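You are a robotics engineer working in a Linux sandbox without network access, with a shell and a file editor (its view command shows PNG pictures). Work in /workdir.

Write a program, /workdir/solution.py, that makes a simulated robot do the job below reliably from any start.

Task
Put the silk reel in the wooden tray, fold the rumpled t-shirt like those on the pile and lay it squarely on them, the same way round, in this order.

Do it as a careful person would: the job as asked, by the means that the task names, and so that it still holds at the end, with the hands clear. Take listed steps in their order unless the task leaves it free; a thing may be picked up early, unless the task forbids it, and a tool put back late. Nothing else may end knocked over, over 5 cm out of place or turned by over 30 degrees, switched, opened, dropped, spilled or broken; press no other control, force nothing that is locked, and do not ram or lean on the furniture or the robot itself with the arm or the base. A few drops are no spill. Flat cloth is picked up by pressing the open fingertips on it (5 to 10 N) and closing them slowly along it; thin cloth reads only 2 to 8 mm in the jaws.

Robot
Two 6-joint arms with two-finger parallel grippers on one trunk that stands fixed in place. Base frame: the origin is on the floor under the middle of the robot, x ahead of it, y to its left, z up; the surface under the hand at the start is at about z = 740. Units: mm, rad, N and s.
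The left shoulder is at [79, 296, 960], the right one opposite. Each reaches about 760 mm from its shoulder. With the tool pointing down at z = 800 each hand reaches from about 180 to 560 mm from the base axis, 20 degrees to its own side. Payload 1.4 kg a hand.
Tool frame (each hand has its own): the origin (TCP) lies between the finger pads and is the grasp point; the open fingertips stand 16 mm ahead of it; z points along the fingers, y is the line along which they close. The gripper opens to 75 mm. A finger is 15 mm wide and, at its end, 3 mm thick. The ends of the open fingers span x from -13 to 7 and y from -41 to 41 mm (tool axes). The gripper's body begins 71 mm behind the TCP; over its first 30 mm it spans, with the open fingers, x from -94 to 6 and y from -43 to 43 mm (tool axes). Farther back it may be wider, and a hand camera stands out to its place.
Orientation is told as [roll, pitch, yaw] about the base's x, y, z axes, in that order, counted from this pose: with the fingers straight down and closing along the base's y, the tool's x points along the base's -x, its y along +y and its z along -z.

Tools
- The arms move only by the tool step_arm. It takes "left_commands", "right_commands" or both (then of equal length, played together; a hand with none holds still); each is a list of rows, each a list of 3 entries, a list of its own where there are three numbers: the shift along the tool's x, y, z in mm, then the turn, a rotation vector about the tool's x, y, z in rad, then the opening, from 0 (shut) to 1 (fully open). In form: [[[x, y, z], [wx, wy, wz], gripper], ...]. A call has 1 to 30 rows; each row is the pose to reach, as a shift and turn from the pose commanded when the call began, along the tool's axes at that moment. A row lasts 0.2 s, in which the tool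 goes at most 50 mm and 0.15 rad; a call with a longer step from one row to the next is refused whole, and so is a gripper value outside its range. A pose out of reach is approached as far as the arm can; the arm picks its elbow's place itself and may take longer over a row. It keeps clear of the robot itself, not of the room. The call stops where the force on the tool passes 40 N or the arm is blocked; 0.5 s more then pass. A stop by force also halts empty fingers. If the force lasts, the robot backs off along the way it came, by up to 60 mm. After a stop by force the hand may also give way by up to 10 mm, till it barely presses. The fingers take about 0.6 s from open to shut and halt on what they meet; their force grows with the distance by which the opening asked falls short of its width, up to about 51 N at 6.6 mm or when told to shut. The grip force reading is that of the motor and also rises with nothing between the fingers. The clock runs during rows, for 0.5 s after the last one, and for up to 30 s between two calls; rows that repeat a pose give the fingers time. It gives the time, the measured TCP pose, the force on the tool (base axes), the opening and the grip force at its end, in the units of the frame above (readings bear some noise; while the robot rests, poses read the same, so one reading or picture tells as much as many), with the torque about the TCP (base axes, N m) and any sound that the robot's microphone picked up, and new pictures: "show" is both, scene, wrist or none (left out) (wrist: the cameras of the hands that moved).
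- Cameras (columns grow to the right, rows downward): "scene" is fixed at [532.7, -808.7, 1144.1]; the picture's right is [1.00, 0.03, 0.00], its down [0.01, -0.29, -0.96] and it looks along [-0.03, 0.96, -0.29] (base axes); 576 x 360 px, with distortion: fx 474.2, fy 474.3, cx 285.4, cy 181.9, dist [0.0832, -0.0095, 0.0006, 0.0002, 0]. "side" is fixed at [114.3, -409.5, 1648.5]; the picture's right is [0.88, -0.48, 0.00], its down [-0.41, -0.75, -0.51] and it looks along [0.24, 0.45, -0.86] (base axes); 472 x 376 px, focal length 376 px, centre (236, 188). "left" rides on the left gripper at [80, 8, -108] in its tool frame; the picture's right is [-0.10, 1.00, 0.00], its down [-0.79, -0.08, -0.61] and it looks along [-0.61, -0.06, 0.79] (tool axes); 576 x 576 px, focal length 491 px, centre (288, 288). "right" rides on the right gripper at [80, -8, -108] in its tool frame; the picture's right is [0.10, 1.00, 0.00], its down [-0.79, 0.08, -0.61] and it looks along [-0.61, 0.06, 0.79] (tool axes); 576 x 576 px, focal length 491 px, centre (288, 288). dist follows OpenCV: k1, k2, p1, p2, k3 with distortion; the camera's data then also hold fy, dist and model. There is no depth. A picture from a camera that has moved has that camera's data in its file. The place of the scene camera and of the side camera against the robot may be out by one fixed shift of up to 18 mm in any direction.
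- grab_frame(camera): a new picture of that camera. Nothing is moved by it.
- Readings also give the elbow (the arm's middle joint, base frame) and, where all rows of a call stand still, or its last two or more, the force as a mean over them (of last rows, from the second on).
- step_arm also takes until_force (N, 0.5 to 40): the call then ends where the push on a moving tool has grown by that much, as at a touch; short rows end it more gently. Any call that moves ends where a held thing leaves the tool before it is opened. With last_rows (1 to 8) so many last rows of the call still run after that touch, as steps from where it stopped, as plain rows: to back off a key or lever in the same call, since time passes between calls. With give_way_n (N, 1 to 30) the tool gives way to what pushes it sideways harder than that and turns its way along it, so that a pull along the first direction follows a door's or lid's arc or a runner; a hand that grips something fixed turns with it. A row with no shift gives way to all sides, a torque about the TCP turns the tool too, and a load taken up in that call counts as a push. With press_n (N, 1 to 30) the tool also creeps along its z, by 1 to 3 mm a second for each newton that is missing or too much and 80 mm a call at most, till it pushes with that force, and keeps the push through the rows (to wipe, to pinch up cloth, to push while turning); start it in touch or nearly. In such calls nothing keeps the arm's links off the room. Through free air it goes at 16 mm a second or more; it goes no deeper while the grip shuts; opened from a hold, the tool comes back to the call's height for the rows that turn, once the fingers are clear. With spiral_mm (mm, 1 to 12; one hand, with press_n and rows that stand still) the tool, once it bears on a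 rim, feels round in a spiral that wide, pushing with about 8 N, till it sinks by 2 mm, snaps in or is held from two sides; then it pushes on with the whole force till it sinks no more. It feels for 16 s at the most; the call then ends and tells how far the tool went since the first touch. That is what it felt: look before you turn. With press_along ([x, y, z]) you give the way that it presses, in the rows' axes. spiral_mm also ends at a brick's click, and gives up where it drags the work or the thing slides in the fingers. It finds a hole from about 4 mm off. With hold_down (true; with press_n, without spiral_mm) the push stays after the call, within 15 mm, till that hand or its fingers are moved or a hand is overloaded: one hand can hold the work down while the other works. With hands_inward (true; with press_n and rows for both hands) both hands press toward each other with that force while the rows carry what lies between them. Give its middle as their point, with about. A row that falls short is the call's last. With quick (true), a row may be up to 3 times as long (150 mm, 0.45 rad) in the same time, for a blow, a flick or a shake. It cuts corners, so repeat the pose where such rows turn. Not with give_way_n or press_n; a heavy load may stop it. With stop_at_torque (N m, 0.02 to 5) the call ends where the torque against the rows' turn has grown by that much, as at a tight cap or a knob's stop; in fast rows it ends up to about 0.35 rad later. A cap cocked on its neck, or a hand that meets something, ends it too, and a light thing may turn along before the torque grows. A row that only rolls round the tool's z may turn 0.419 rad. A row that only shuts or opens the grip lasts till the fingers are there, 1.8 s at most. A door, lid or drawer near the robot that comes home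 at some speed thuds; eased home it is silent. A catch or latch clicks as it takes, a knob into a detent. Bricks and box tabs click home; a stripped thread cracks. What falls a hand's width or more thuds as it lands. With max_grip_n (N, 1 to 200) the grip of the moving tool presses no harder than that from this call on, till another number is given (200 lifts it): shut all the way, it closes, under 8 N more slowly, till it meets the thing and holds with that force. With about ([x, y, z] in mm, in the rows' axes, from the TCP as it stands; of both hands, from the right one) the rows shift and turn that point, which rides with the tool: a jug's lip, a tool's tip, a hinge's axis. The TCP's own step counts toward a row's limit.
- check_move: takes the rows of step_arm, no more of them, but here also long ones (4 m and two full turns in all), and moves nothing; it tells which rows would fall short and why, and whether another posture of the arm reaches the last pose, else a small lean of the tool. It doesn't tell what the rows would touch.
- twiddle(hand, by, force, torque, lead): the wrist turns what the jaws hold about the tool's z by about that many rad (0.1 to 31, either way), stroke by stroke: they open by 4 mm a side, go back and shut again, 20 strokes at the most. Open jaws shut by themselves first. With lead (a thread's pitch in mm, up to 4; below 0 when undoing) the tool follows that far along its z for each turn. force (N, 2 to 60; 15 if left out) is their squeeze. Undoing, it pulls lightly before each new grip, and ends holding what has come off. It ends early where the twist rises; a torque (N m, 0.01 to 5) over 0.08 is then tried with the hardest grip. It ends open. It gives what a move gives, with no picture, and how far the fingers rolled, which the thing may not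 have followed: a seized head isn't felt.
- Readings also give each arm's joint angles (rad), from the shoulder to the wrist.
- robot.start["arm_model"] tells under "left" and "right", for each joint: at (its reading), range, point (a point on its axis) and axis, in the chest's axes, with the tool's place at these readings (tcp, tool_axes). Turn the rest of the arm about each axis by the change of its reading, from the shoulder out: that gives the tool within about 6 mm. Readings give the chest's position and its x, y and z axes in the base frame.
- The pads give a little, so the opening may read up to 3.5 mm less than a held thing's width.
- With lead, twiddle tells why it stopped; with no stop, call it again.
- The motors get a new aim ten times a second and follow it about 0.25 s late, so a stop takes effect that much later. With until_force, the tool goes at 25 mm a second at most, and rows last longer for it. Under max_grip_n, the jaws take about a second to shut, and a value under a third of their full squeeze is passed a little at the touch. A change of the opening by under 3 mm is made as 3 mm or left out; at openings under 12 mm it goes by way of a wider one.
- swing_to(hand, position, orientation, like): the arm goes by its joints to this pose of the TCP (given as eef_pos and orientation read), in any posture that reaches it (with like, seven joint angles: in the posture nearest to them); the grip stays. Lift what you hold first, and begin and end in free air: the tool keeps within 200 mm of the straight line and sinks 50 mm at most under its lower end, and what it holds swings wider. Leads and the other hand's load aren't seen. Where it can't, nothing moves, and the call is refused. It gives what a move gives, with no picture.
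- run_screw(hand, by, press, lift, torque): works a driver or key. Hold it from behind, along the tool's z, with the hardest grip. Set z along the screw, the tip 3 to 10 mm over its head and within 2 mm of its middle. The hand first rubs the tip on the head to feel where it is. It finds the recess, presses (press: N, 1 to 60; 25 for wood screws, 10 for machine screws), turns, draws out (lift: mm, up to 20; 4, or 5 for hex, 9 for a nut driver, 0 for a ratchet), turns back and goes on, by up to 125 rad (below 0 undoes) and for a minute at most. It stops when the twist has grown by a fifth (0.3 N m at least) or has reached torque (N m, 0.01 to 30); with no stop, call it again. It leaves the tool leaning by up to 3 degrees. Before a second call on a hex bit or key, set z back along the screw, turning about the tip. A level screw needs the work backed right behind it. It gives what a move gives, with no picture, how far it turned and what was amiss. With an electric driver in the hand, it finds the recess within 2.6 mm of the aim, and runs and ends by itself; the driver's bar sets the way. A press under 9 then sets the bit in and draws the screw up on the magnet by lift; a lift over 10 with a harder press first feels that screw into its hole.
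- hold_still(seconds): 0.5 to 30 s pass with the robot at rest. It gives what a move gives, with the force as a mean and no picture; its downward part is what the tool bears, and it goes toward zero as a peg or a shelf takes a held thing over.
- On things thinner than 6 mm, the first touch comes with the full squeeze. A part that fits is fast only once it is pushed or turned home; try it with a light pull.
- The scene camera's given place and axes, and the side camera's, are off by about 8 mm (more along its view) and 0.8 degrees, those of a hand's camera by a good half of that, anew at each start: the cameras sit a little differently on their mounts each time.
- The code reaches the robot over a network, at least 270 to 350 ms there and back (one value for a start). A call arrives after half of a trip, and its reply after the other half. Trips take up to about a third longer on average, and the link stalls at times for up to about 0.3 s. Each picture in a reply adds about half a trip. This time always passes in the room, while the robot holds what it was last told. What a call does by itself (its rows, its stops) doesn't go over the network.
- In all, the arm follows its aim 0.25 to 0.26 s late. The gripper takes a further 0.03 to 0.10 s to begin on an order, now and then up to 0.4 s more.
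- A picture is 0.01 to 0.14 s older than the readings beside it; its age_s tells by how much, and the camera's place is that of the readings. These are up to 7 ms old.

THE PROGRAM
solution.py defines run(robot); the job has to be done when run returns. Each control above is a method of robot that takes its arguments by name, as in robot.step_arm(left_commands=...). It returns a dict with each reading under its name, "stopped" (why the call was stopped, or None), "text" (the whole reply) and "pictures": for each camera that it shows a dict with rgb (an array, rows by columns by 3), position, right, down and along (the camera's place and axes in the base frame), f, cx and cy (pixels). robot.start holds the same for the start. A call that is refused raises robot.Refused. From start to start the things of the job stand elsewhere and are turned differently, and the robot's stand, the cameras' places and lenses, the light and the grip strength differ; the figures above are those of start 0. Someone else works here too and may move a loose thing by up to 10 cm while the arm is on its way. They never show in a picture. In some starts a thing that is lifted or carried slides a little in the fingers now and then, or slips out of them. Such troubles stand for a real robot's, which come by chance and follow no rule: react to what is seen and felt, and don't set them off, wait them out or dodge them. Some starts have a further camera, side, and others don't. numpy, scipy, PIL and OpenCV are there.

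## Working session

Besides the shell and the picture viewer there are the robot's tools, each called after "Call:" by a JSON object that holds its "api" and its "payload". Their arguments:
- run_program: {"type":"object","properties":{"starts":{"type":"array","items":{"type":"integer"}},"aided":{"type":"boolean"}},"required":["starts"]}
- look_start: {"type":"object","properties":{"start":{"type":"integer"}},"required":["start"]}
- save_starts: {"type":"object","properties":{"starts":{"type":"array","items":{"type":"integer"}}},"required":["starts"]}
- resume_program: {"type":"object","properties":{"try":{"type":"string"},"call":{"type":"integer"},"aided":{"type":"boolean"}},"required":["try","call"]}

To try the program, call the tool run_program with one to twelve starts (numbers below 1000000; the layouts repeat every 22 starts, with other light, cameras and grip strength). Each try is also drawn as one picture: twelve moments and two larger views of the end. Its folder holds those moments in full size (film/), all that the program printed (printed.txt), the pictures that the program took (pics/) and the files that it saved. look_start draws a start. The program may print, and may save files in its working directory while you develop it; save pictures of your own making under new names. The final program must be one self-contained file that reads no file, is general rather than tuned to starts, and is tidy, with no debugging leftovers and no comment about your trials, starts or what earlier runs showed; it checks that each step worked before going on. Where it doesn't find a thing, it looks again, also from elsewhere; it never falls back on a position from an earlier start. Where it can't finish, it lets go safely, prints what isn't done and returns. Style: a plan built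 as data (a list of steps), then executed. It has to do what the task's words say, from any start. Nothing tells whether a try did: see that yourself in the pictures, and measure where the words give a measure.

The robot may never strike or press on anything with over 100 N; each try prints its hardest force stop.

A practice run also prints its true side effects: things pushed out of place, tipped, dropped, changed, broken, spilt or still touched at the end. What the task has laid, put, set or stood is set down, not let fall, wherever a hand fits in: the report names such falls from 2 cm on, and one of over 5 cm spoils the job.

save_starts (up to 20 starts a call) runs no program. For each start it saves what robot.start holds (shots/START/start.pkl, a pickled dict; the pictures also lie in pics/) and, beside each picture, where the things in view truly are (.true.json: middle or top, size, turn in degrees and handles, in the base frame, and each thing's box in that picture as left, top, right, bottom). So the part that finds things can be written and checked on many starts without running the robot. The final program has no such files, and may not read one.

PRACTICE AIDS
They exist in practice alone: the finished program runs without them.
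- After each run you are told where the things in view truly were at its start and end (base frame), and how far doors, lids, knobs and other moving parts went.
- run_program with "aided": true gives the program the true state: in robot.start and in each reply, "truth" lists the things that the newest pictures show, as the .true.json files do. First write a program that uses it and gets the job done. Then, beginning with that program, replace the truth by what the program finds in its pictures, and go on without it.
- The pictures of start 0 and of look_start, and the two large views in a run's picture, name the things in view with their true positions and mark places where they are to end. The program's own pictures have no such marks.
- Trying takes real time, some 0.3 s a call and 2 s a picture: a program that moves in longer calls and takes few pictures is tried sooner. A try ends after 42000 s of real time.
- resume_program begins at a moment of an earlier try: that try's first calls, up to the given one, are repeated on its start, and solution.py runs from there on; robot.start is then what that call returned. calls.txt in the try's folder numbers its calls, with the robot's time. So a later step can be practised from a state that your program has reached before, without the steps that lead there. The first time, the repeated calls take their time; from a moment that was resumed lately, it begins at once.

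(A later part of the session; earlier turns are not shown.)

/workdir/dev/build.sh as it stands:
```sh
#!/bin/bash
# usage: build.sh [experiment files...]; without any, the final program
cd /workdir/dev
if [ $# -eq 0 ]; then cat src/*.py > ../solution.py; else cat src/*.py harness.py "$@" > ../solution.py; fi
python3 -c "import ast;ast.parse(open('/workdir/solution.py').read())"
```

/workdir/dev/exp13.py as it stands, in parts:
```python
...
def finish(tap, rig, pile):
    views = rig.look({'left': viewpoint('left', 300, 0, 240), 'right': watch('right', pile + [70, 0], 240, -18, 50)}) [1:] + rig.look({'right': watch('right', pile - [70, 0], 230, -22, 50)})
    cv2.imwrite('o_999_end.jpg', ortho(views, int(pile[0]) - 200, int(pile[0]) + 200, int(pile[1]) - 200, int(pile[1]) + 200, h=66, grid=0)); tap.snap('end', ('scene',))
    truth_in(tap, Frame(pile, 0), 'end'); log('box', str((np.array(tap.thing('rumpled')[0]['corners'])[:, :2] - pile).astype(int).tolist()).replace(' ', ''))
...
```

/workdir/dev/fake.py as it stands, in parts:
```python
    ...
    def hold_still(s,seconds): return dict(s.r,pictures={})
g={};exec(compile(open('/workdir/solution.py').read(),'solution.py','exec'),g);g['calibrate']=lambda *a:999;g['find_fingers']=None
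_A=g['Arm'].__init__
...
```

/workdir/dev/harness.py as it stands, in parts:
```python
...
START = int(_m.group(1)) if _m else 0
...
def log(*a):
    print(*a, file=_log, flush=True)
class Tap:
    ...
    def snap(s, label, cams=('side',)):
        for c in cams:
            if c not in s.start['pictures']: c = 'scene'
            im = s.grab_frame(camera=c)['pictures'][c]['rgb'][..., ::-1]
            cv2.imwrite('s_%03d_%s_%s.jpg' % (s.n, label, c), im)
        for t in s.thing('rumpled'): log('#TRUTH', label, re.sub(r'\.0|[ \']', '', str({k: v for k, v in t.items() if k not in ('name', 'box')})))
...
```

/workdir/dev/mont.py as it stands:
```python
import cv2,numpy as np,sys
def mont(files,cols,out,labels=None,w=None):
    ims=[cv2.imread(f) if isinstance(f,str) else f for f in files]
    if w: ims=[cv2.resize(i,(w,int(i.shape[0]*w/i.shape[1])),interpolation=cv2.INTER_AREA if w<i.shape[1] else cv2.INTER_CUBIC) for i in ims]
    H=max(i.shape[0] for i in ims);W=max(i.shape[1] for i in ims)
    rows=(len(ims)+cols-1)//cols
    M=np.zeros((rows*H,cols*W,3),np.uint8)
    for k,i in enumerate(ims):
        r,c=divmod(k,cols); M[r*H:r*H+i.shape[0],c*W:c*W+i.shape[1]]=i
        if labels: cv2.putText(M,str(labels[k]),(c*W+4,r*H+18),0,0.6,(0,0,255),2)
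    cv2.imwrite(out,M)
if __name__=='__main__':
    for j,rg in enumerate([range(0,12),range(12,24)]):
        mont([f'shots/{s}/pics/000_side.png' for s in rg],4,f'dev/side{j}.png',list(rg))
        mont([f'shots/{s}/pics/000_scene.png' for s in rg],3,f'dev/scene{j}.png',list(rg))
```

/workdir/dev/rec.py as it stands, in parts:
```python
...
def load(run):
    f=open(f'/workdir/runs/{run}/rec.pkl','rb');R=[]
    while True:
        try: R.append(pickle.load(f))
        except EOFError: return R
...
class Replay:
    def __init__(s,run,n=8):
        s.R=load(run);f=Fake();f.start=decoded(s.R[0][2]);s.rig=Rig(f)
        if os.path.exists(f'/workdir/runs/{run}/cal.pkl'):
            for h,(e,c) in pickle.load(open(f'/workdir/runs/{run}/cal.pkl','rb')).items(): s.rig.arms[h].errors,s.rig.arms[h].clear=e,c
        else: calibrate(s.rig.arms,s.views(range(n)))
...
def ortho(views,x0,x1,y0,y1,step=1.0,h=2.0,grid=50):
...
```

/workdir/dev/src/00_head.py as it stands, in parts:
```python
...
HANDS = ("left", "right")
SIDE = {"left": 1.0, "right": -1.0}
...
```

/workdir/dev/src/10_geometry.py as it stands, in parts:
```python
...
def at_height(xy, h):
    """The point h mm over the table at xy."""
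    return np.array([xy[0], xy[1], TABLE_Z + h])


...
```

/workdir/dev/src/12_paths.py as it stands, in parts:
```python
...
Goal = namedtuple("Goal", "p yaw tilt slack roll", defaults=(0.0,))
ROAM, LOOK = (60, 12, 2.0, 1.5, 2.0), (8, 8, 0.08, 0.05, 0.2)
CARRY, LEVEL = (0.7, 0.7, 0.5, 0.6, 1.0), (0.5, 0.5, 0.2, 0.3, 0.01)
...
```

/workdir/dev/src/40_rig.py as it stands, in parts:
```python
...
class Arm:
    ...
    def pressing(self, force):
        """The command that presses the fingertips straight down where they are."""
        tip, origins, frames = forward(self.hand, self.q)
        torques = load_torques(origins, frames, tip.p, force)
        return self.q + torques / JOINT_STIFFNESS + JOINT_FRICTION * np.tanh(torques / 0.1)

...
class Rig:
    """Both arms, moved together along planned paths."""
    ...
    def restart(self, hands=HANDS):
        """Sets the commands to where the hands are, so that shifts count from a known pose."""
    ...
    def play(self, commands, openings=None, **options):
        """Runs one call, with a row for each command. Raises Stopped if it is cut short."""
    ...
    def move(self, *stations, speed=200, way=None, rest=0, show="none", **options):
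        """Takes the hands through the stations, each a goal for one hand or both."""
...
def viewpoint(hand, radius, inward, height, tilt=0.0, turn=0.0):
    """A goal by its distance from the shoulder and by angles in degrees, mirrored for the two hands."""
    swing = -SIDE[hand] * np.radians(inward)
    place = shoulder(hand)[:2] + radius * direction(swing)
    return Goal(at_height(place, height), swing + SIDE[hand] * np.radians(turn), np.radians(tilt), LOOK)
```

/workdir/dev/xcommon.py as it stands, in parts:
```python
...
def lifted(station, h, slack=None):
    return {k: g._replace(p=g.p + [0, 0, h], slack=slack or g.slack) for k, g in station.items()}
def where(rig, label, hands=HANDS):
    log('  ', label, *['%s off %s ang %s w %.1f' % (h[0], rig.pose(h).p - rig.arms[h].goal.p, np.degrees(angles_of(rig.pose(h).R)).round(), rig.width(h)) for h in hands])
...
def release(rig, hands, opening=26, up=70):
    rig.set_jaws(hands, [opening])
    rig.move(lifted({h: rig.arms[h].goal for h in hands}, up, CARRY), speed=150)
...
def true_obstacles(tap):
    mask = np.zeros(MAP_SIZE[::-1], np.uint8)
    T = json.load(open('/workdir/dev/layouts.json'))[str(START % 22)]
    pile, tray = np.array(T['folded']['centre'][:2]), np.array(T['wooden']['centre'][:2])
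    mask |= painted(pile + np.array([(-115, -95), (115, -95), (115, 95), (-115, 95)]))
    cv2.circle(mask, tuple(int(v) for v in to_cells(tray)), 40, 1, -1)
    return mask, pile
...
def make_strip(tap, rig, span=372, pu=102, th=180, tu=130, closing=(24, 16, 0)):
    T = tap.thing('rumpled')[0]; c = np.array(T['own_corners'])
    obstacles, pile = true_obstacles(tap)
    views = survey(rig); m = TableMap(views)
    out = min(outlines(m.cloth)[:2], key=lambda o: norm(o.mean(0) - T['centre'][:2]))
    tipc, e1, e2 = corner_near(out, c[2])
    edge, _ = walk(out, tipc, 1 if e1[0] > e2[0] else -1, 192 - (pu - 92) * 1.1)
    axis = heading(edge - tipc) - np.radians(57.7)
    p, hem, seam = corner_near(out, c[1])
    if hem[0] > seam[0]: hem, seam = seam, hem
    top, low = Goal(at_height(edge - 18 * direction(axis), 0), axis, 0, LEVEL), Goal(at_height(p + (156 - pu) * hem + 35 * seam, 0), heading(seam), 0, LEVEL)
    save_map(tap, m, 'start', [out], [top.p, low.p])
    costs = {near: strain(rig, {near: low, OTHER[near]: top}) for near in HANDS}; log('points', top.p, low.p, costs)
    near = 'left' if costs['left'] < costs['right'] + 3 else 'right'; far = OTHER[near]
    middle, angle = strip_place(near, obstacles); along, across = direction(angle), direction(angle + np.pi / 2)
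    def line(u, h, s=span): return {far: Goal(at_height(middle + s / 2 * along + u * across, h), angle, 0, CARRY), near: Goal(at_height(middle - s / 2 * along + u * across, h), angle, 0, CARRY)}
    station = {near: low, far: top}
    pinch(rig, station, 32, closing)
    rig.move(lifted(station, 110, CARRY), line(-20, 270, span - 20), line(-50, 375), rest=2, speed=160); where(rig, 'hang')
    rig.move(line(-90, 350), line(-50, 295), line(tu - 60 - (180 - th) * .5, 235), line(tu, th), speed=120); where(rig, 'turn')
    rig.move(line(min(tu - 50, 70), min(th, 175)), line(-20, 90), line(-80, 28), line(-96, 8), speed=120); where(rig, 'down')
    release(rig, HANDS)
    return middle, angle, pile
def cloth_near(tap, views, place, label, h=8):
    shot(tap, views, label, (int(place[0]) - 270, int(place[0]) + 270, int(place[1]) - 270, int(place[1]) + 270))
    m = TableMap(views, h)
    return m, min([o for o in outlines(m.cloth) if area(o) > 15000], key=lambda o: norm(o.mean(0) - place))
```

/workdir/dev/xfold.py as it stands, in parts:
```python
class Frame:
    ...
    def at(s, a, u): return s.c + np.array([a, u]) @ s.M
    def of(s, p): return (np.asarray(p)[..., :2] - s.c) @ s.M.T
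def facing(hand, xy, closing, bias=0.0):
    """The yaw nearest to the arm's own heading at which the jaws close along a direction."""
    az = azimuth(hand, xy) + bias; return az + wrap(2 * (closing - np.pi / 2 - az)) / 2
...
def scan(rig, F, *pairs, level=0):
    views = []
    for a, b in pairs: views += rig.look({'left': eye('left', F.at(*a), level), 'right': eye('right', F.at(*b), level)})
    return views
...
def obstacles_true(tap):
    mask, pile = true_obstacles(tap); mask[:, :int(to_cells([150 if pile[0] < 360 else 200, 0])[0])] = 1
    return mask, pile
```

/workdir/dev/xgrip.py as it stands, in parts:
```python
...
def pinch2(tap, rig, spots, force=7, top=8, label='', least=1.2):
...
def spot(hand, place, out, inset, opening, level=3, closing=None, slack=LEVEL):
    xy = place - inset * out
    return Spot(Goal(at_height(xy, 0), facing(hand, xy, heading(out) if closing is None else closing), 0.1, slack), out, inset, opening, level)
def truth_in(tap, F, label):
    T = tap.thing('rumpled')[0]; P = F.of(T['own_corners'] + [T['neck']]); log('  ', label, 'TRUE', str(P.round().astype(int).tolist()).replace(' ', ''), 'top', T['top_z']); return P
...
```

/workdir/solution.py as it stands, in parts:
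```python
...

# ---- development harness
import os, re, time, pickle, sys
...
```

View /workdir/dev/t.png

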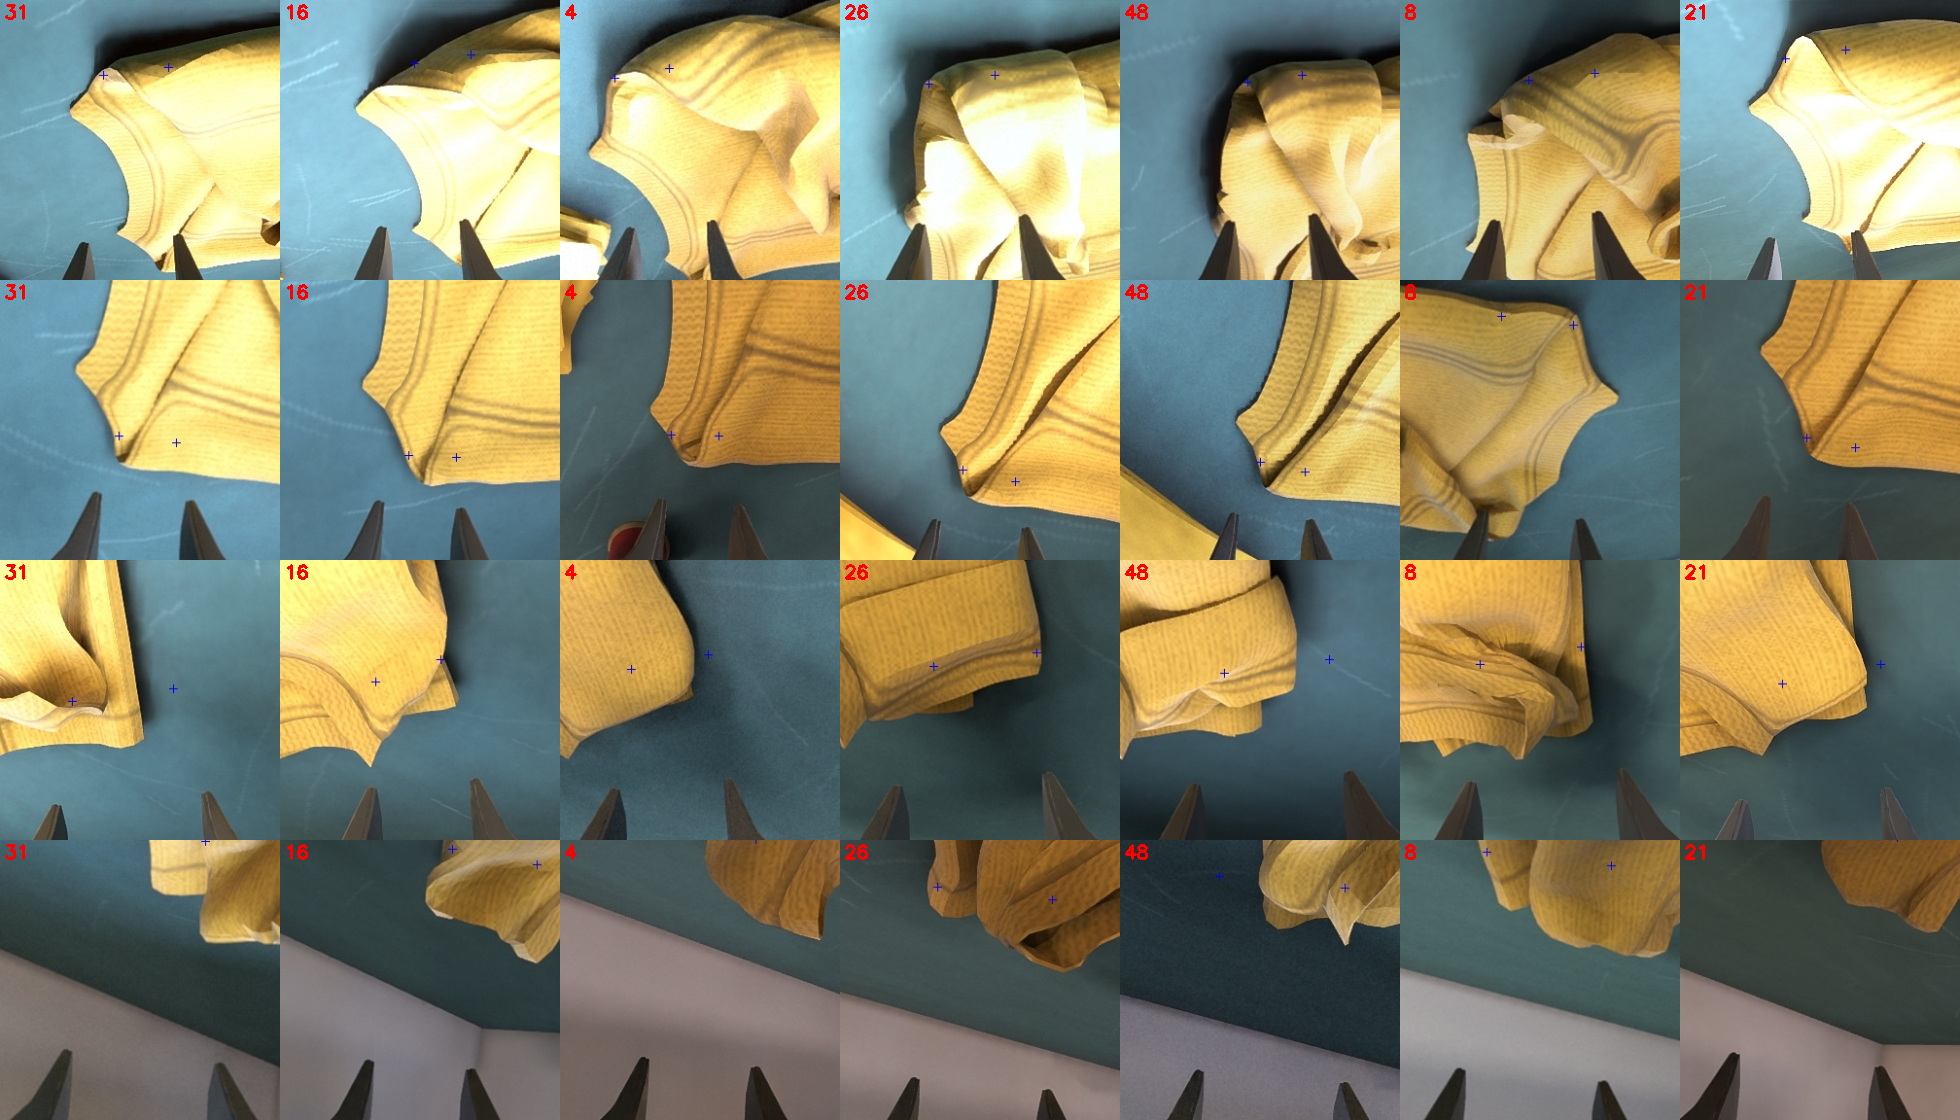

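```bash
cd /workdir/dev; cat > xres.py <<'E'
def resumed(robot):
    lines = open('/workdir/dev/queue.txt').read().strip().split('\n'); open('/workdir/dev/queue.txt', 'w').write('\n'.join(lines[1:] + lines[:1]) + '\n')
    src, label, code = lines[0].split(' ', 2); log(code)
    global START; START = int(re.search(r'start(\d+)', src).group(1))
    tap = Tap(robot); rig = Rig(tap)
    arms, state = pickle.load(open('/workdir/runs/%s/state_%s.pkl' % (src, label), 'rb'))
    for h, a in rig.arms.items(): a.errors, a.clear, a.opening = arms[h]
    rig.restart(); F, L = Frame(*state[0]), state[1]; log('place %.0f' % np.degrees(F.phi), F.c)
    pile = obstacles_true(tap)[1]
    exec(code, globals(), dict(tap=tap, rig=rig, F=F, L=L, pile=pile))
def run(robot):
    import traceback
    try: resumed(robot)
    except Exception: log(traceback.format_exc()[-700:])
E
cat > exp14.py <<'E'
def push(rig, hands, force):
    rig.play({h: [rig.arms[h].told + (rig.arms[h].pressing(force) - rig.arms[h].told) * s for s in [.3, .6, 1, 1]] for h in hands})
def pat(tap, rig, F, L):
    def see(label):
        views = scan(rig, F, ((150, -60), (-120, 50)), ((0, -40), (150, 60))); cloth_near(tap, views, F.c, label, 8); tap.snap(label, ('scene',)); truth_in(tap, F, label)
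    see('b0'); rig.move({'right': viewpoint('right', 300, -10, 250)}, way=ROAM)
    rig.arms['left'].opening = 22
    for a in (175, 135, 95, 55):
        u = L[np.abs(L[:, 0] - a) < 10, 1].min(); p = F.at(a, u + 14); st = {'left': Goal(at_height(p, 2), facing('left', p, F.phi), 0, LEVEL)}
        rig.move(lifted(st, 60), way=ROAM if a == 175 else None); rig.move(st, speed=120); push(rig, ['left'], 10); where(rig, 'pat', ['left']); rig.move(lifted(st, 60))
    see('b1')
def by_fold(tap, rig, F, L, pile, angle, inset, opening, force=9, drag=15):
    along, across = F.M
    u0 = (L[:, 1].min() + L[:, 1].max()) / 2; fold = np.median(L[(L[:, 0] > L[:, 0].max() - 25) & (np.abs(L[:, 1] - u0) < 60), 0]); top = fold - L[:, 0].min()
    side = L[np.abs(L[:, 0] - fold + 35) < 8, 1]; u0 = (side.min() + side.max()) / 2; half = np.ptp(side) / 2
    if angle == 0: spots = {k: spot(k, F.at(fold, u0 - SIDE[k] * (half - 20)), along, inset, opening, 12) for k in HANDS}
    else: spots = {k: spot(k, F.at(fold - 22, u0 - SIDE[k] * half), -SIDE[k] * across, inset, opening, 12) for k in HANDS}
    station = pinch2(tap, rig, spots, force, 26, 'D')
    rel = {k: F.of(station[k].p) - [fold, u0] for k in HANDS}; back = -np.mean([r[0] for r in rel.values()]); length = top - back; c1 = F.at(fold - back, u0); log('held', rel, length)
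    w = (rel['right'][1] - rel['left'][1]) / 2
    def hold(c, h, t=-np.pi): return {k: Goal(at_height(Frame(c, t).at(0, -SIDE[k] * w), h), station[k].yaw - F.phi + t, 0, CARRY) for k in HANDS}
    rig.move(hold(c1 - 5 * along, 60, F.phi), hold(c1 - 50 * along, 160, F.phi), hold(c1 - 110 * along, length + 70, F.phi), speed=120, rest=1); where(rig, 'hang'); tap.snap('d0', ('scene',))
    x0 = pile[0] + 114 + drag; x1 = pile[0] - 112 + back
    rig.move(hold(np.array([x0, pile[1]]), length + 70), speed=150, rest=3); where(rig, 'over'); tap.snap('d1', ('scene',))
    rig.move(*[hold(np.array([x0 + (x1 - x0) * s, pile[1]]), 42 + h) for s, h in ((0.03, length + 5), (.3, .8 * length), (.65, .5 * length), (.9, .25 * length), (1, 16))], speed=100); where(rig, 'laid')
    tap.snap('d2', ('scene',))
    release(rig, HANDS, opening - 6); finish(tap, rig, pile)
E
sed -n '/^def finish/,/^def _run/p' exp13.py | head -n -1 >> xgrip.py
cat > queue.txt <<'E'
015_start26 b pat(tap, rig, F, L)
015_start4 c by_fold(tap, rig, F, L, pile, 0, 12, 40)
015_start4 c by_fold(tap, rig, F, L, pile, 90, 16, 36)
E
./build.sh xcommon.py xfold.py xgrip.py exp14.py xres.py
```

```text
(no output)
```

Call:
{"api": "resume_program", "payload": {"try": "015_start26", "call": 59, "aided": true}}

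```text
start 26: the program ran to its end; ended at 165 s after 43 calls; force stops 0; side effects: none; picture: runs/016_start26/film.png
truly, at the start (base frame, mm): silk reel middle [546.0, -260.0, 761.0], turned -134.0 degrees; wooden tray top [341.0, 524.0, 744.0], turned -113.0 degrees; rumpled t-shirt middle [418.0, 123.0, 748.0], its own corners (two of the hem, then the upper outer ends) [[343.0, 274.0, 742.0], [220.0, 50.0, 742.0], [465.0, -115.0, 743.0], [471.0, 323.0, 741.0]], the middle of its top edge [593.0, 118.0, 742.0], 67% lying open; folded yellow t-shirt middle [338.0, -267.0, 771.0], turned -89.0 degrees; folded yellow t-shirt middle [349.0, -274.0, 750.0], turned -91.0 degrees; neck disc middle [319.0, -555.0, 744.0], turned -90.0 degrees; shoulder piece middle [222.0, -555.0, 753.0], turned -77.0 degrees; wooden tray middle [341.0, 524.0, 750.0], turned -113.0 degrees
truly, at the end (base frame, mm): silk reel middle [546.0, -260.0, 761.0], turned -134.0 degrees; wooden tray top [341.0, 524.0, 744.0], turned -113.0 degrees; rumpled t-shirt middle [515.0, 34.0, 747.0], its own corners (two of the hem, then the upper outer ends) [[687.0, 156.0, 749.0], [723.0, 128.0, 749.0], [393.0, 34.0, 746.0], [433.0, -35.0, 763.0]], the middle of its top edge [358.0, -79.0, 742.0], 53% lying open; folded yellow t-shirt middle [338.0, -267.0, 771.0], turned -89.0 degrees; folded yellow t-shirt middle [349.0, -274.0, 750.0], turned -91.0 degrees
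```

Call:
{"api": "resume_program", "payload": {"try": "015_start4", "call": 101, "aided": true}}

```text
start 4: the program ran to its end; ended at 204 s after 12 calls; force stops 0; side effects: ct top is still touched; picture: runs/017_start4/film.png
truly, at the start (base frame, mm): silk reel middle [546.0, -260.0, 761.0], turned -134.0 degrees; wooden tray top [341.0, 524.0, 744.0], turned -113.0 degrees; rumpled t-shirt middle [418.0, 123.0, 748.0], its own corners (two of the hem, then the upper outer ends) [[343.0, 274.0, 742.0], [220.0, 50.0, 742.0], [465.0, -115.0, 743.0], [471.0, 323.0, 741.0]], the middle of its top edge [593.0, 118.0, 742.0], 67% lying open; folded yellow t-shirt middle [338.0, -267.0, 771.0], turned -89.0 degrees; folded yellow t-shirt middle [349.0, -274.0, 750.0], turned -91.0 degrees; neck disc middle [319.0, -555.0, 744.0], turned -90.0 degrees; shoulder piece middle [222.0, -555.0, 753.0], turned -77.0 degrees; wooden tray middle [341.0, 524.0, 750.0], turned -113.0 degrees
truly, at the end (base frame, mm): silk reel middle [546.0, -260.0, 761.0], turned -134.0 degrees; wooden tray top [341.0, 524.0, 744.0], turned -113.0 degrees; rumpled t-shirt middle [571.0, -6.0, 752.0], its own corners (two of the hem, then the upper outer ends) [[611.0, 90.0, 749.0], [666.0, 67.0, 749.0], [530.0, 11.0, 771.0], [542.0, 62.0, 750.0]], the middle of its top edge [646.0, 63.0, 746.0], 26% lying open; folded yellow t-shirt middle [338.0, -267.0, 771.0], turned -89.0 degrees; folded yellow t-shirt middle [349.0, -274.0, 750.0], turned -91.0 degrees
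```

Call:
{"api": "resume_program", "payload": {"try": "015_start4", "call": 101, "aided": true}}

```text
start 4: the program ran to its end; ended at 242 s after 27 calls; force stops 0; side effects: none; picture: runs/018_start4/film.png
truly, at the start (base frame, mm): silk reel middle [546.0, -260.0, 761.0], turned -134.0 degrees; wooden tray top [341.0, 524.0, 744.0], turned -113.0 degrees; rumpled t-shirt middle [418.0, 123.0, 748.0], its own corners (two of the hem, then the upper outer ends) [[343.0, 274.0, 742.0], [220.0, 50.0, 742.0], [465.0, -115.0, 743.0], [471.0, 323.0, 741.0]], the middle of its top edge [593.0, 118.0, 742.0], 67% lying open; folded yellow t-shirt middle [338.0, -267.0, 771.0], turned -89.0 degrees; folded yellow t-shirt middle [349.0, -274.0, 750.0], turned -91.0 degrees; neck disc middle [319.0, -555.0, 744.0], turned -90.0 degrees; shoulder piece middle [222.0, -555.0, 753.0], turned -77.0 degrees; wooden tray middle [341.0, 524.0, 750.0], turned -113.0 degrees
truly, at the end (base frame, mm): silk reel middle [546.0, -260.0, 761.0], turned -134.0 degrees; wooden tray top [341.0, 524.0, 744.0], turned -113.0 degrees; rumpled t-shirt middle [307.0, -266.0, 792.0], its own corners (two of the hem, then the upper outer ends) [[440.0, -216.0, 790.0], [381.0, -406.0, 752.0], [386.0, -347.0, 788.0], [342.0, -168.0, 747.0]], the middle of its top edge [380.0, -237.0, 799.0], 31% lying open; folded yellow t-shirt middle [338.0, -267.0, 771.0], turned -89.0 degrees; folded yellow t-shirt middle [349.0, -274.0, 750.0], turned -91.0 degrees; wooden tray middle [341.0, 524.0, 750.0], turned -113.0 degrees; shoulder piece middle [222.0, -555.0, 753.0], turned -77.0 degrees
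```

```bash
cd /workdir/runs; for r in 016_start26 017_start4 018_start4; do echo "== $r"; grep -v '^#' $r/log.txt | cut -c1-170 | tail -9; done; cd ../dev; python3 - <<'E'
import glob
from mont import mont
f=[]
for r,ps in (('016_start26',('o_*_b0*','o_*_b1*','s_*_b0*','s_*_b1*')),('018_start4',('s_*_d0*','s_*_d1*','s_*_d2*','o_999*'))):
    for p in ps: f+=glob.glob('/workdir/runs/%s/%s'%(r,p))
mont(f,4,'t.png',[x.split('/')[-1] for x in f],450)
E
```

```text
== 016_start26
pat(tap, rig, F, L)
place -148 [528.   38.6]
5 CHECK left hand would fall short: row 4, 5 (row 4: the arm would meet the other arm; short by 23.0 mm and 0.105 rad; another posture of the arm reaches the last pose)
   b0 TRUE [[-200,-14],[-213,27],[117,-68],[127,20],[207,11]] top 774.0
   pat l off [ 0.4 -0.9  1.4] ang [-58.  -6.] w 21.9
   pat l off [-0.2 -1.2  2.9] ang [-58.  -2.] w 21.9
   pat l off [0.3 0.2 1.8] ang [-58.  -1.] w 21.9
   pat l off [0.5 0.  0.5] ang [-58.   0.] w 21.9
   b1 TRUE [[-197,-15],[-213,27],[117,-68],[120,12],[206,10]] top 768.0
== 017_start4
    press_and_close(rig, {h: station[h] for h in spots}, force, top, label)
    ~~~~~~~~~~~~~~~^^^^^^^^^^^^^^^^^^^^^^^^^^^^^^^^^^^^^^^^^^^^^^^^^^^^^^^^
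  File "solution.py", line 951, in press_and_close
    rig.play({h: [rig.arms[h].told] * (n + 1) for h in station}, {h: list(np.linspace(rig.arms[h].opening, 14, n + 1)[1:]) + [0] for h in station})
    ~~~~~~~~^^^^^^^^^^^^^^^^^^^^^^^^^^^^^^^^^^^^^^^^^^^^^^^^^^^^^^^^^^^^^^^^^^^^^^^^^^^^^^^^^^^^^^^^^^^^^^^^^^^^^^^^^^^^^^^^^^^^^^^^^^^^^^^^^^^^^^^
  File "solution.py", line 586, in play
    raise Stopped(stopped)
<run_path>.Stopped: stopped in row 4 (right hand): the held thing left the tool; the commanded pose is now the measured one

== 018_start4
   refine D left -2.5
   refine D right -10.5
   D l off [ 6.  -6.6  2.6] ang [ 55. -16.] w 4.1 r off [-8.1  1.   3.5] ang [55. 21.] w 4.9
held {'left': array([-22. , -83.7]), 'right': array([-22. ,  75.7])} 198.63971251298537
   hang l off [ 1.1 -5.  -4.6] ang [55.  5.] w 3.7 r off [-6.2  9.2 -4.3] ang [51. 55.] w 4.4
   over l off [-10.1  -9.6   0.2] ang [ 3. 36.] w 3.7 r off [ 2.4 14.6 -1.8] ang [ 2. 15.] w 3.2
   laid l off [ -0.7 -16.6   5.3] ang [1. 0.] w 3.7 r off [4.5 9.1 1.6] ang [ -3. -10.] w 3.2
   end TRUE [[102,51],[43,-139],[48,-80],[4,99],[42,30]] top 837.0
box [[-22,135],[-133,-83],[42,-141],[97,91]]
```

View /workdir/dev/t.png

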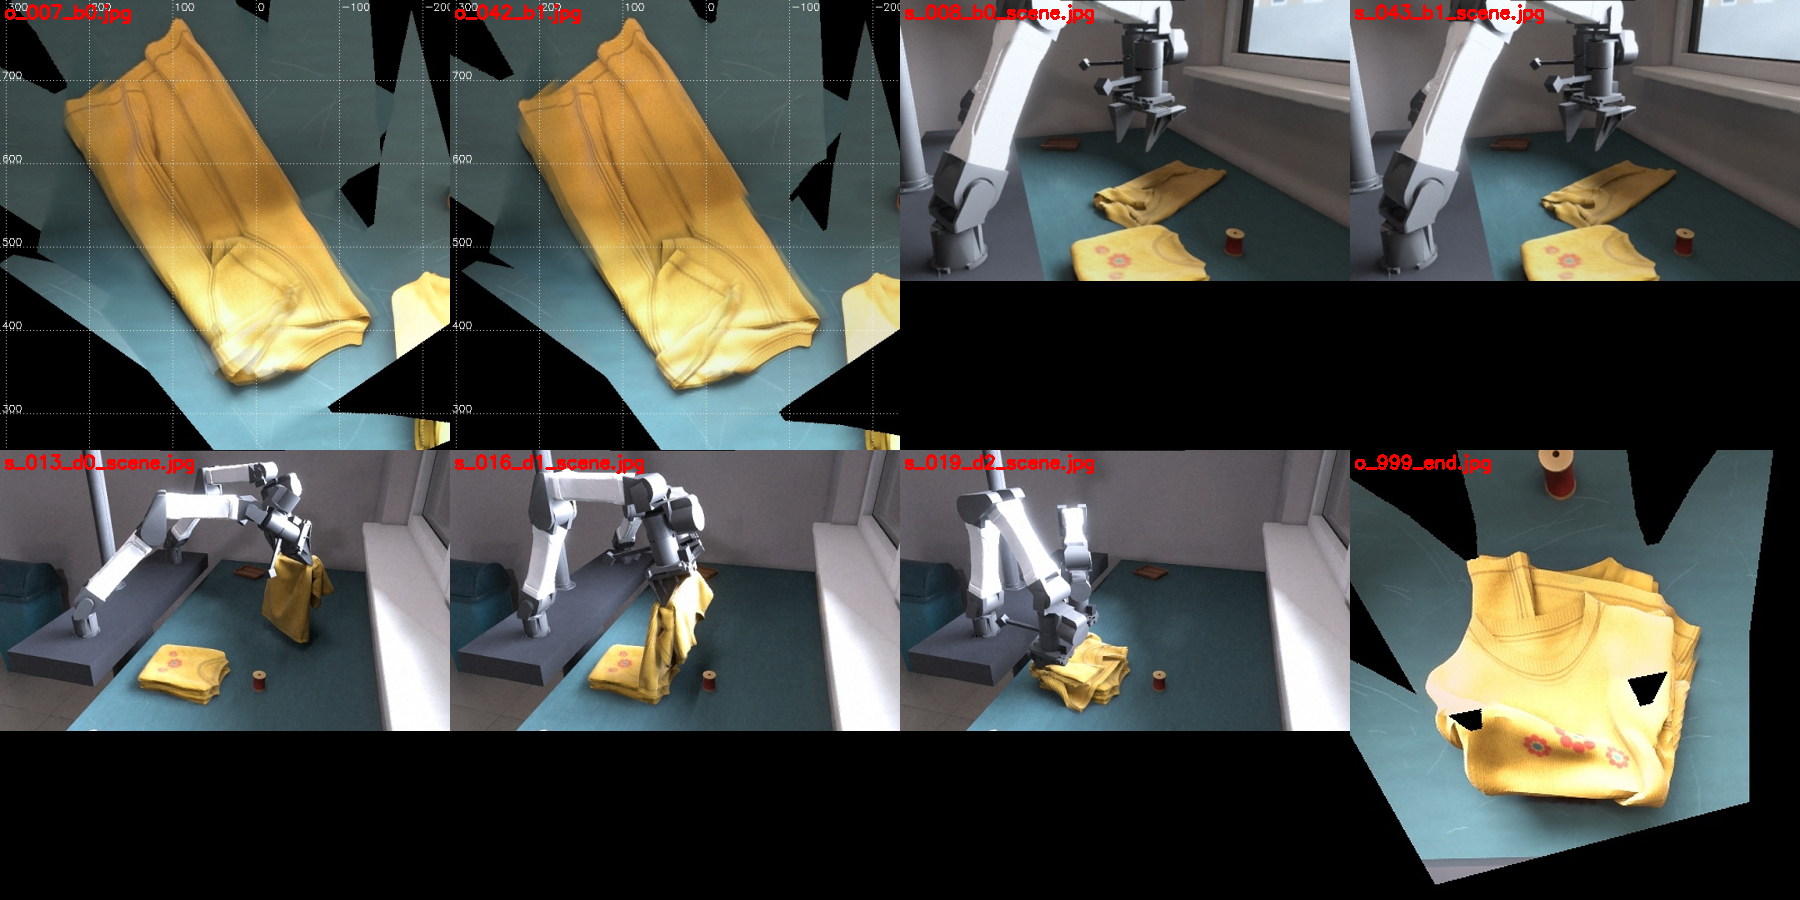

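```bash
cd /workdir/dev; python3 - <<'E'
import glob,re
from mont import mont
f=[];l=[]
for p in ('s_*_hang_*','o_*_a.jpg'):
    for s in (16,4,21,26,48,8):
        g=sorted(glob.glob('/workdir/runs/015_start%d/%s'%(s,p)))[0]; f.append(g);l.append('%d'%s)
mont(f,6,'t.png',l,330)
E
cd ../runs; for s in 31 16 4 21 26 48 8; do grep -h '^place\|^   hang\|^   down\|  a TRUE' 015_start$s/log.txt | head -4| sed 's/off \[[^]]*\]//g; s/TRUE//; s/cost.*//' | tr '\n' '|' | tr -s ' '; echo; done
```

```text
place -125.0 [540. -30.] | hang l ang [-109. -9.] w 3.2 r ang [-50. -12.] w 2.8| down l ang [-113. 15.] w 3.2 r ang [-97. 1.] w 2.8| a [[-212,-162],[-215,52],[127,-60],[130,-246],[214,-2]] top 758.0|
place -125.0 [540. -30.] | hang l ang [-108. -9.] w 2.3 r ang [-49. -11.] w 2.6| down l ang [-120. 7.] w 2.0 r ang [-97. 1.] w 2.6| a [[-220,-157],[-209,48],[125,-37],[117,-226],[205,18]] top 762.0|
place -125.0 [560. 10.] | hang l ang [-105. -8.] w 2.9 r ang [-48. -12.] w 2.2| down l ang [-112. 14.] w 2.7 r ang [-93. 0.] w 2.2| a [[-217,-138],[-217,55],[114,-65],[121,-222],[210,21]] top 763.0|
place -125.0 [540. -10.] | hang l ang [-107. -9.] w 3.2 r ang [-48. -12.] w 3.6| down l ang [-110. 15.] w 2.9 r ang [-95. 1.] w 3.6| a [[-231,-168],[-213,38],[109,-67],[103,-249],[196,-10]] top 758.0|
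place -145.0 [520. 50.] | hang l ang [-100. -10.] w 2.7 r ang [-41. -15.] w 2.2| down l ang [-117. 11.] w 2.7 r ang [-80. 2.] w 2.4| a [[-212,-131],[-209,61],[117,-55],[109,-208],[209,20]] top 762.0|
place -145.0 [520. 50.] | hang l ang [-100. -11.] w 2.5 r ang [-41. -15.] w 2.2| down l ang [-118. 8.] w 2.5 r ang [-80. 3.] w 2.2| a [[-209,-126],[-198,67],[123,-57],[111,-209],[215,18]] top 764.0|
place -145.0 [520. 110.] | hang l ang [-93. -11.] w 3.2 r ang [-40. -18.] w 2.0| down l ang [-112. 12.] w 3.0 r ang [-73. 3.] w 2.0| a [[-228,-164],[-198,29],[123,-61],[108,-252],[202,-23]] top 763.0|
```

View /workdir/dev/t.png

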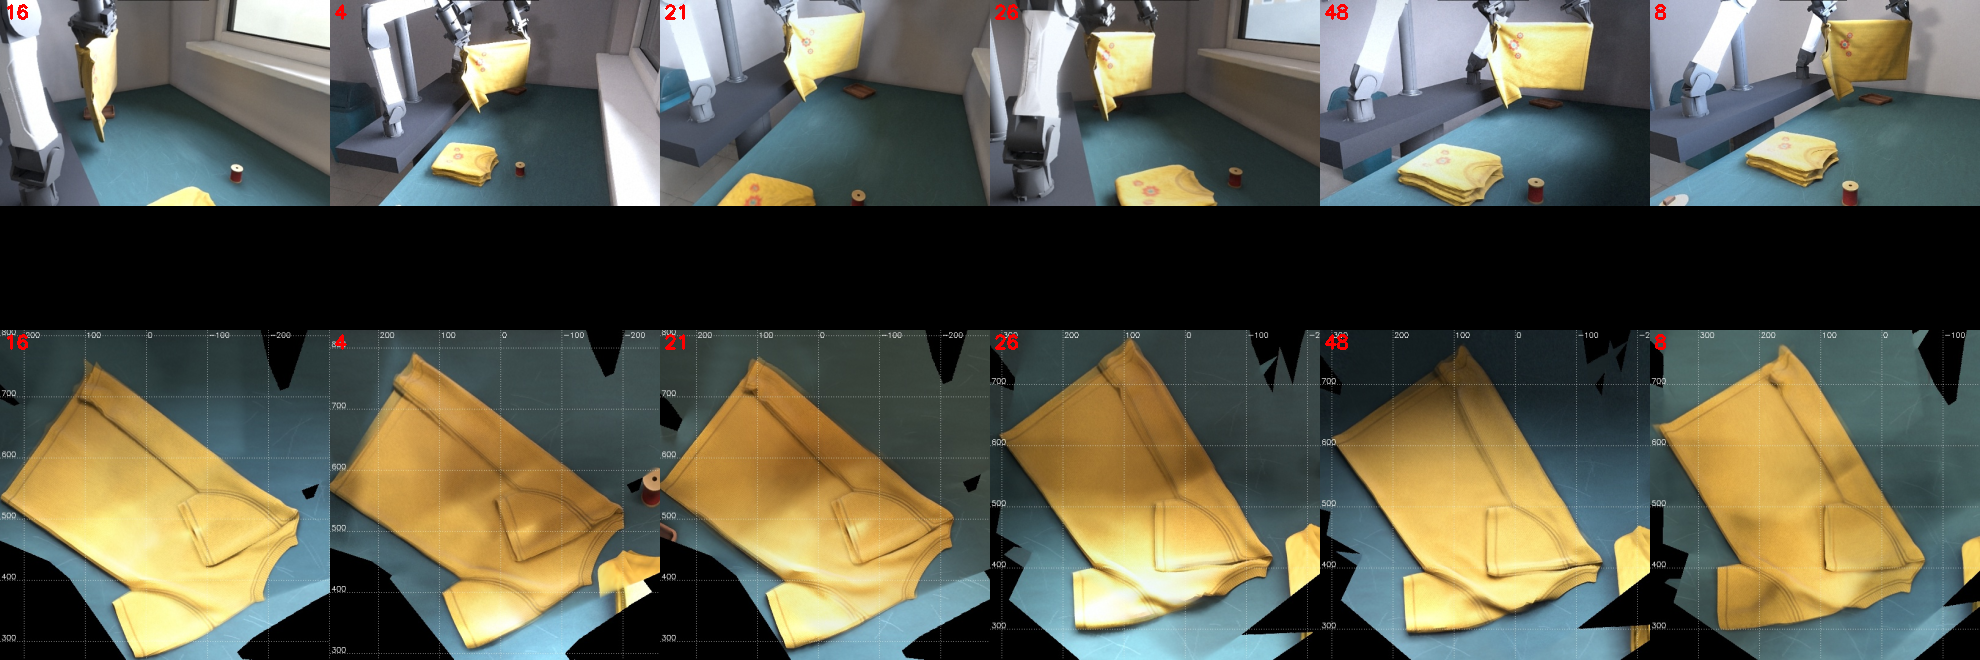

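```bash
cd /workdir/dev; python3 - <<'E'
import glob,re,cv2,numpy as np,json
ims=[]
for s in (31,4,21,26,48,8):
    d='/workdir/runs/015_start%d'%s;t=open(d+'/log.txt').read()
    m=re.search(r'place (\S+) \[ *(\S+) +(\S+?)\]',t);phi=np.radians(float(m.group(1)));c=np.array([float(m.group(2)),float(m.group(3))])
    P=np.array(json.loads(re.search(r' a TRUE (\S+)',t).group(1)));al=np.array([np.cos(phi),np.sin(phi)]);ac=np.array([-al[1],al[0]])
    im=cv2.imread(glob.glob(d+'/o_*_a.jpg')[0])
    A,U=np.meshgrid(np.arange(250,-250,-1.),np.arange(130,-270,-1.),indexing='ij');Q=A[...,None]*al+U[...,None]*ac
    o=cv2.remap(im,(270-Q[...,1]).astype('f4'),(270-Q[...,0]).astype('f4'),cv2.INTER_CUBIC)
    for a,u in P: cv2.drawMarker(o,(int(130-u),int(250-a)),(255,0,0),0,14,2)
    cv2.putText(o,str(s),(2,14),0,.5,(0,0,255),1);ims.append(cv2.resize(o,None,fx=.8,fy=.8))
cv2.imwrite('t.png',np.hstack(ims))
E
```

```text
(no output)
```

View /workdir/dev/t.png

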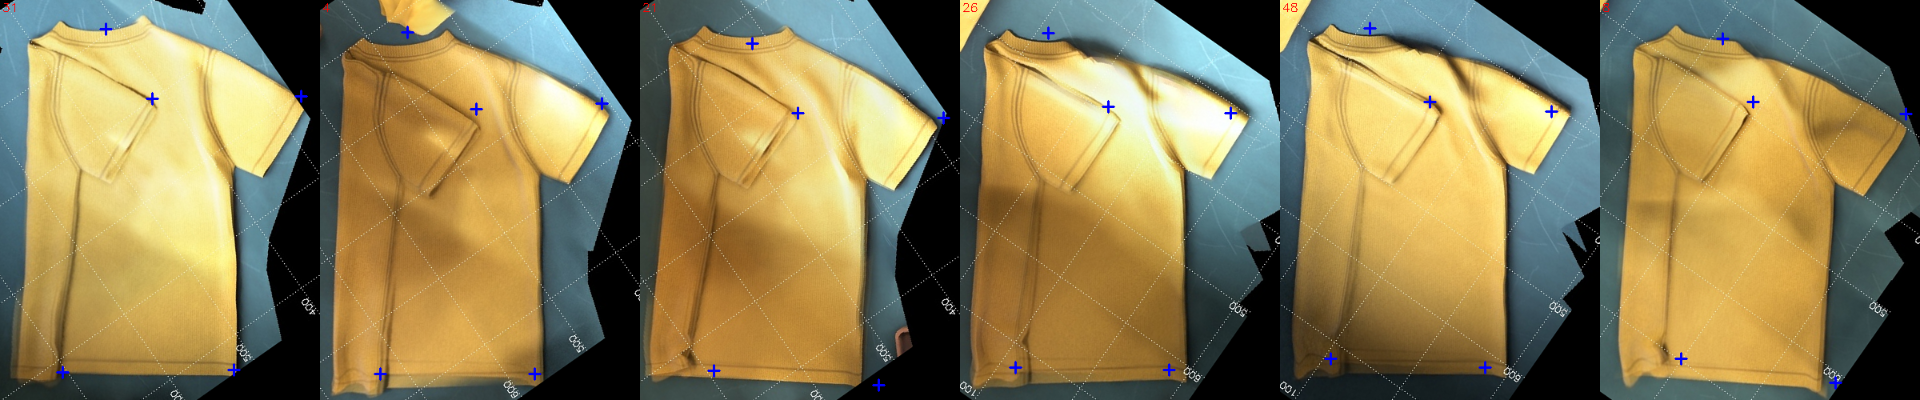

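```bash
cd /workdir/dev; cat rec.py | head -40; python3 - <<'E'
import glob,re,cv2,numpy as np,json
T=json.load(open('layouts.json'));ims=[]
for s in (31,4,21,26,48,8):
    d='/workdir/runs/015_start%d'%s
    import rec,pickle
    g={};exec(open('/workdir/solution.py').read().split('# ---- development harness')[0]+open('xcommon.py').read(),g)
    cal=pickle.load(open(d+'/cal.pkl','rb'));R=rec.load(d) 
    views=[]
    class Rb: pass
    rb=Rb();rb.start=R[0][2];rig=g['Rig'](rb)
    for h,a in rig.arms.items(): a.errors,a.clear=cal[h]
    for name,k,r in R[:18]:
        if r.get('pictures'): rig.reply=r;views+=rig.views()
    im=g['ortho'](views,140,700,-560,560,grid=0);t=T[str(s%22)]
    for p in t['rumpled']['own_corners']+[t['rumpled']['neck'],t['silk']['centre'],t['wooden']['centre'],t['folded']['centre']]: cv2.drawMarker(im,(int(560-p[1]),int(700-p[0])),(255,0,0),0,14,2)
    cv2.putText(im,str(s),(2,24),0,.9,(0,0,255),2);ims.append(cv2.resize(im,None,fx=.58,fy=.58,interpolation=cv2.INTER_AREA))
cv2.imwrite('t.png',np.vstack([np.hstack(ims[:3]),np.hstack(ims[3:])]))
E
```

```text
import glob,pickle,time,sys,os
exec(''.join(open(f).read() for f in sorted(glob.glob('/workdir/dev/src/[0-8]*.py'))))
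np.set_printoptions(precision=2,suppress=True,linewidth=170)
from mont import mont
def load(run):
    f=open(f'/workdir/runs/{run}/rec.pkl','rb');R=[]
    while True:
        try: R.append(pickle.load(f))
        except EOFError: return R
def decoded(r):
    r=dict(r);r['pictures']={n:{**p,'rgb':cv2.imdecode(p['rgb'],1)} for n,p in r['pictures'].items()};return r
class Fake: pass
class Replay:
    def __init__(s,run,n=8):
        s.R=load(run);f=Fake();f.start=decoded(s.R[0][2]);s.rig=Rig(f)
        if os.path.exists(f'/workdir/runs/{run}/cal.pkl'):
            for h,(e,c) in pickle.load(open(f'/workdir/runs/{run}/cal.pkl','rb')).items(): s.rig.arms[h].errors,s.rig.arms[h].clear=e,c
        else: calibrate(s.rig.arms,s.views(range(n)))
    def views(s,idx):
        V=[]
        for i in idx:
            if 'left_eef_pos' in s.R[i][2]: s.rig.reply=decoded(s.R[i][2]);V+=s.rig.views()
        return V
def ortho(views,x0,x1,y0,y1,step=1.0,h=2.0,grid=50):
    size=(int((x1-x0)/step),int((y1-y0)/step));acc=np.zeros(size[::-1]+(3,),'f4');W=np.zeros(size[::-1],'f4')
    for v in views:
        d=v.depths(h);w=cv2.distanceTransform(np.pad(v.arm.clear[1:-1,1:-1],1),cv2.DIST_L2,3).clip(0,40)/40*(300/d)**4
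        w=v.warp(w.astype('f4'),(x0,y0),size,step,h)**2;acc+=v.warp(v.rgb,(x0,y0),size,step,h)*w[...,None];W+=w
    im=(acc/(W[...,None]+1e-12)).astype('u1')[...,::-1].transpose(1,0,2)[::-1,::-1].copy()
    if grid:
        for x in range(int(np.ceil(x0/grid)*grid),x1,grid):
            r=int((x1-x)/step)-1;im[r,::4]=255;cv2.putText(im,str(x),(2,r-2),0,.4,(255,255,255))
        for y in range(int(np.ceil(y0/grid)*grid),y1,grid):
            c=int((y1-y)/step)-1;im[::4,c]=255;cv2.putText(im,str(y),(c+2,12),0,.4,(255,255,255))
    return imTraceback (most recent call last):
  File "<stdin>", line 7, in <module>
  File "/workdir/dev/rec.py", line 6, in load
    f=open(f'/workdir/runs/{run}/rec.pkl','rb');R=[]
FileNotFoundError: [Errno 2] No such file or directory: '/workdir/runs//workdir/runs/015_start31/rec.pkl'
```

View /workdir/dev/t.png

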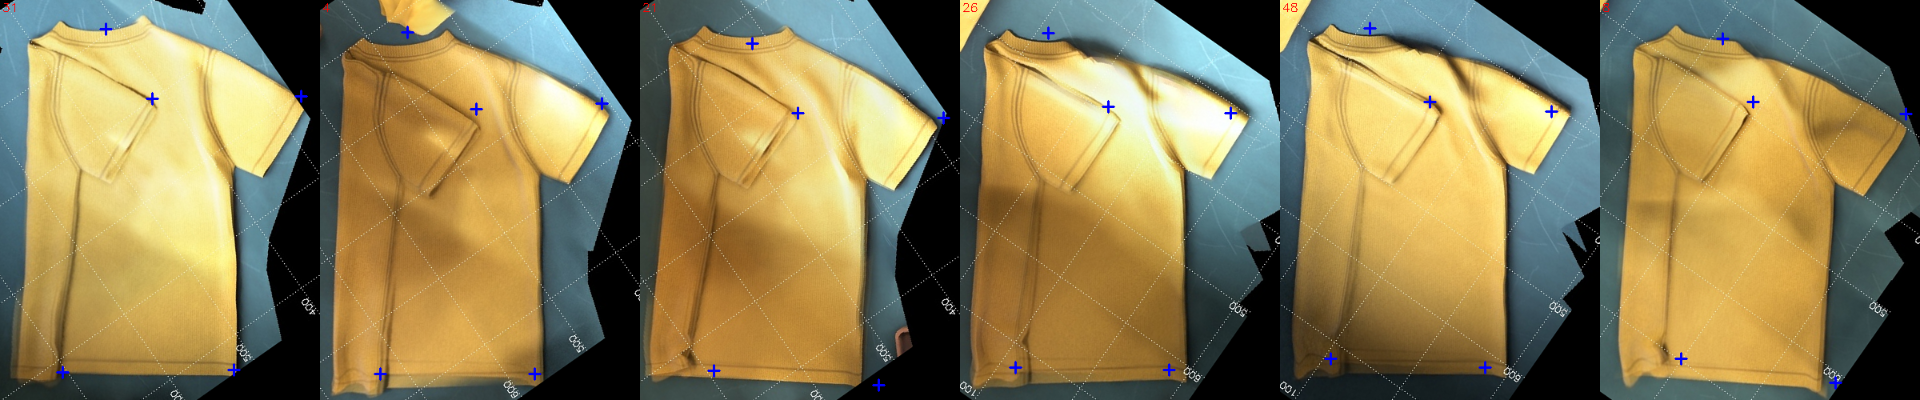

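```bash
cd /workdir/dev; python3 - <<'E'
from rec import *
import json
T=json.load(open('layouts.json'));ims=[]
for s in (31,4,21,26,48,8):
    R=Replay('015_start%d'%s);im=ortho(R.views(range(17)),140,700,-560,560,grid=0);t=T[str(s%22)]
    for p in t['rumpled']['own_corners']+[t['rumpled']['neck'],t['silk']['centre'],t['wooden']['centre'],t['folded']['centre']]: cv2.drawMarker(im,(int(560-p[1]),int(700-p[0])),(255,0,0),0,14,2)
    cv2.putText(im,str(s),(2,24),0,.9,(0,0,255),2);ims.append(cv2.resize(im,None,fx=.58,fy=.58,interpolation=cv2.INTER_AREA))
cv2.imwrite('t.png',np.vstack([np.hstack(ims[:3]),np.hstack(ims[3:])]))
E
```

```text
(no output)
```

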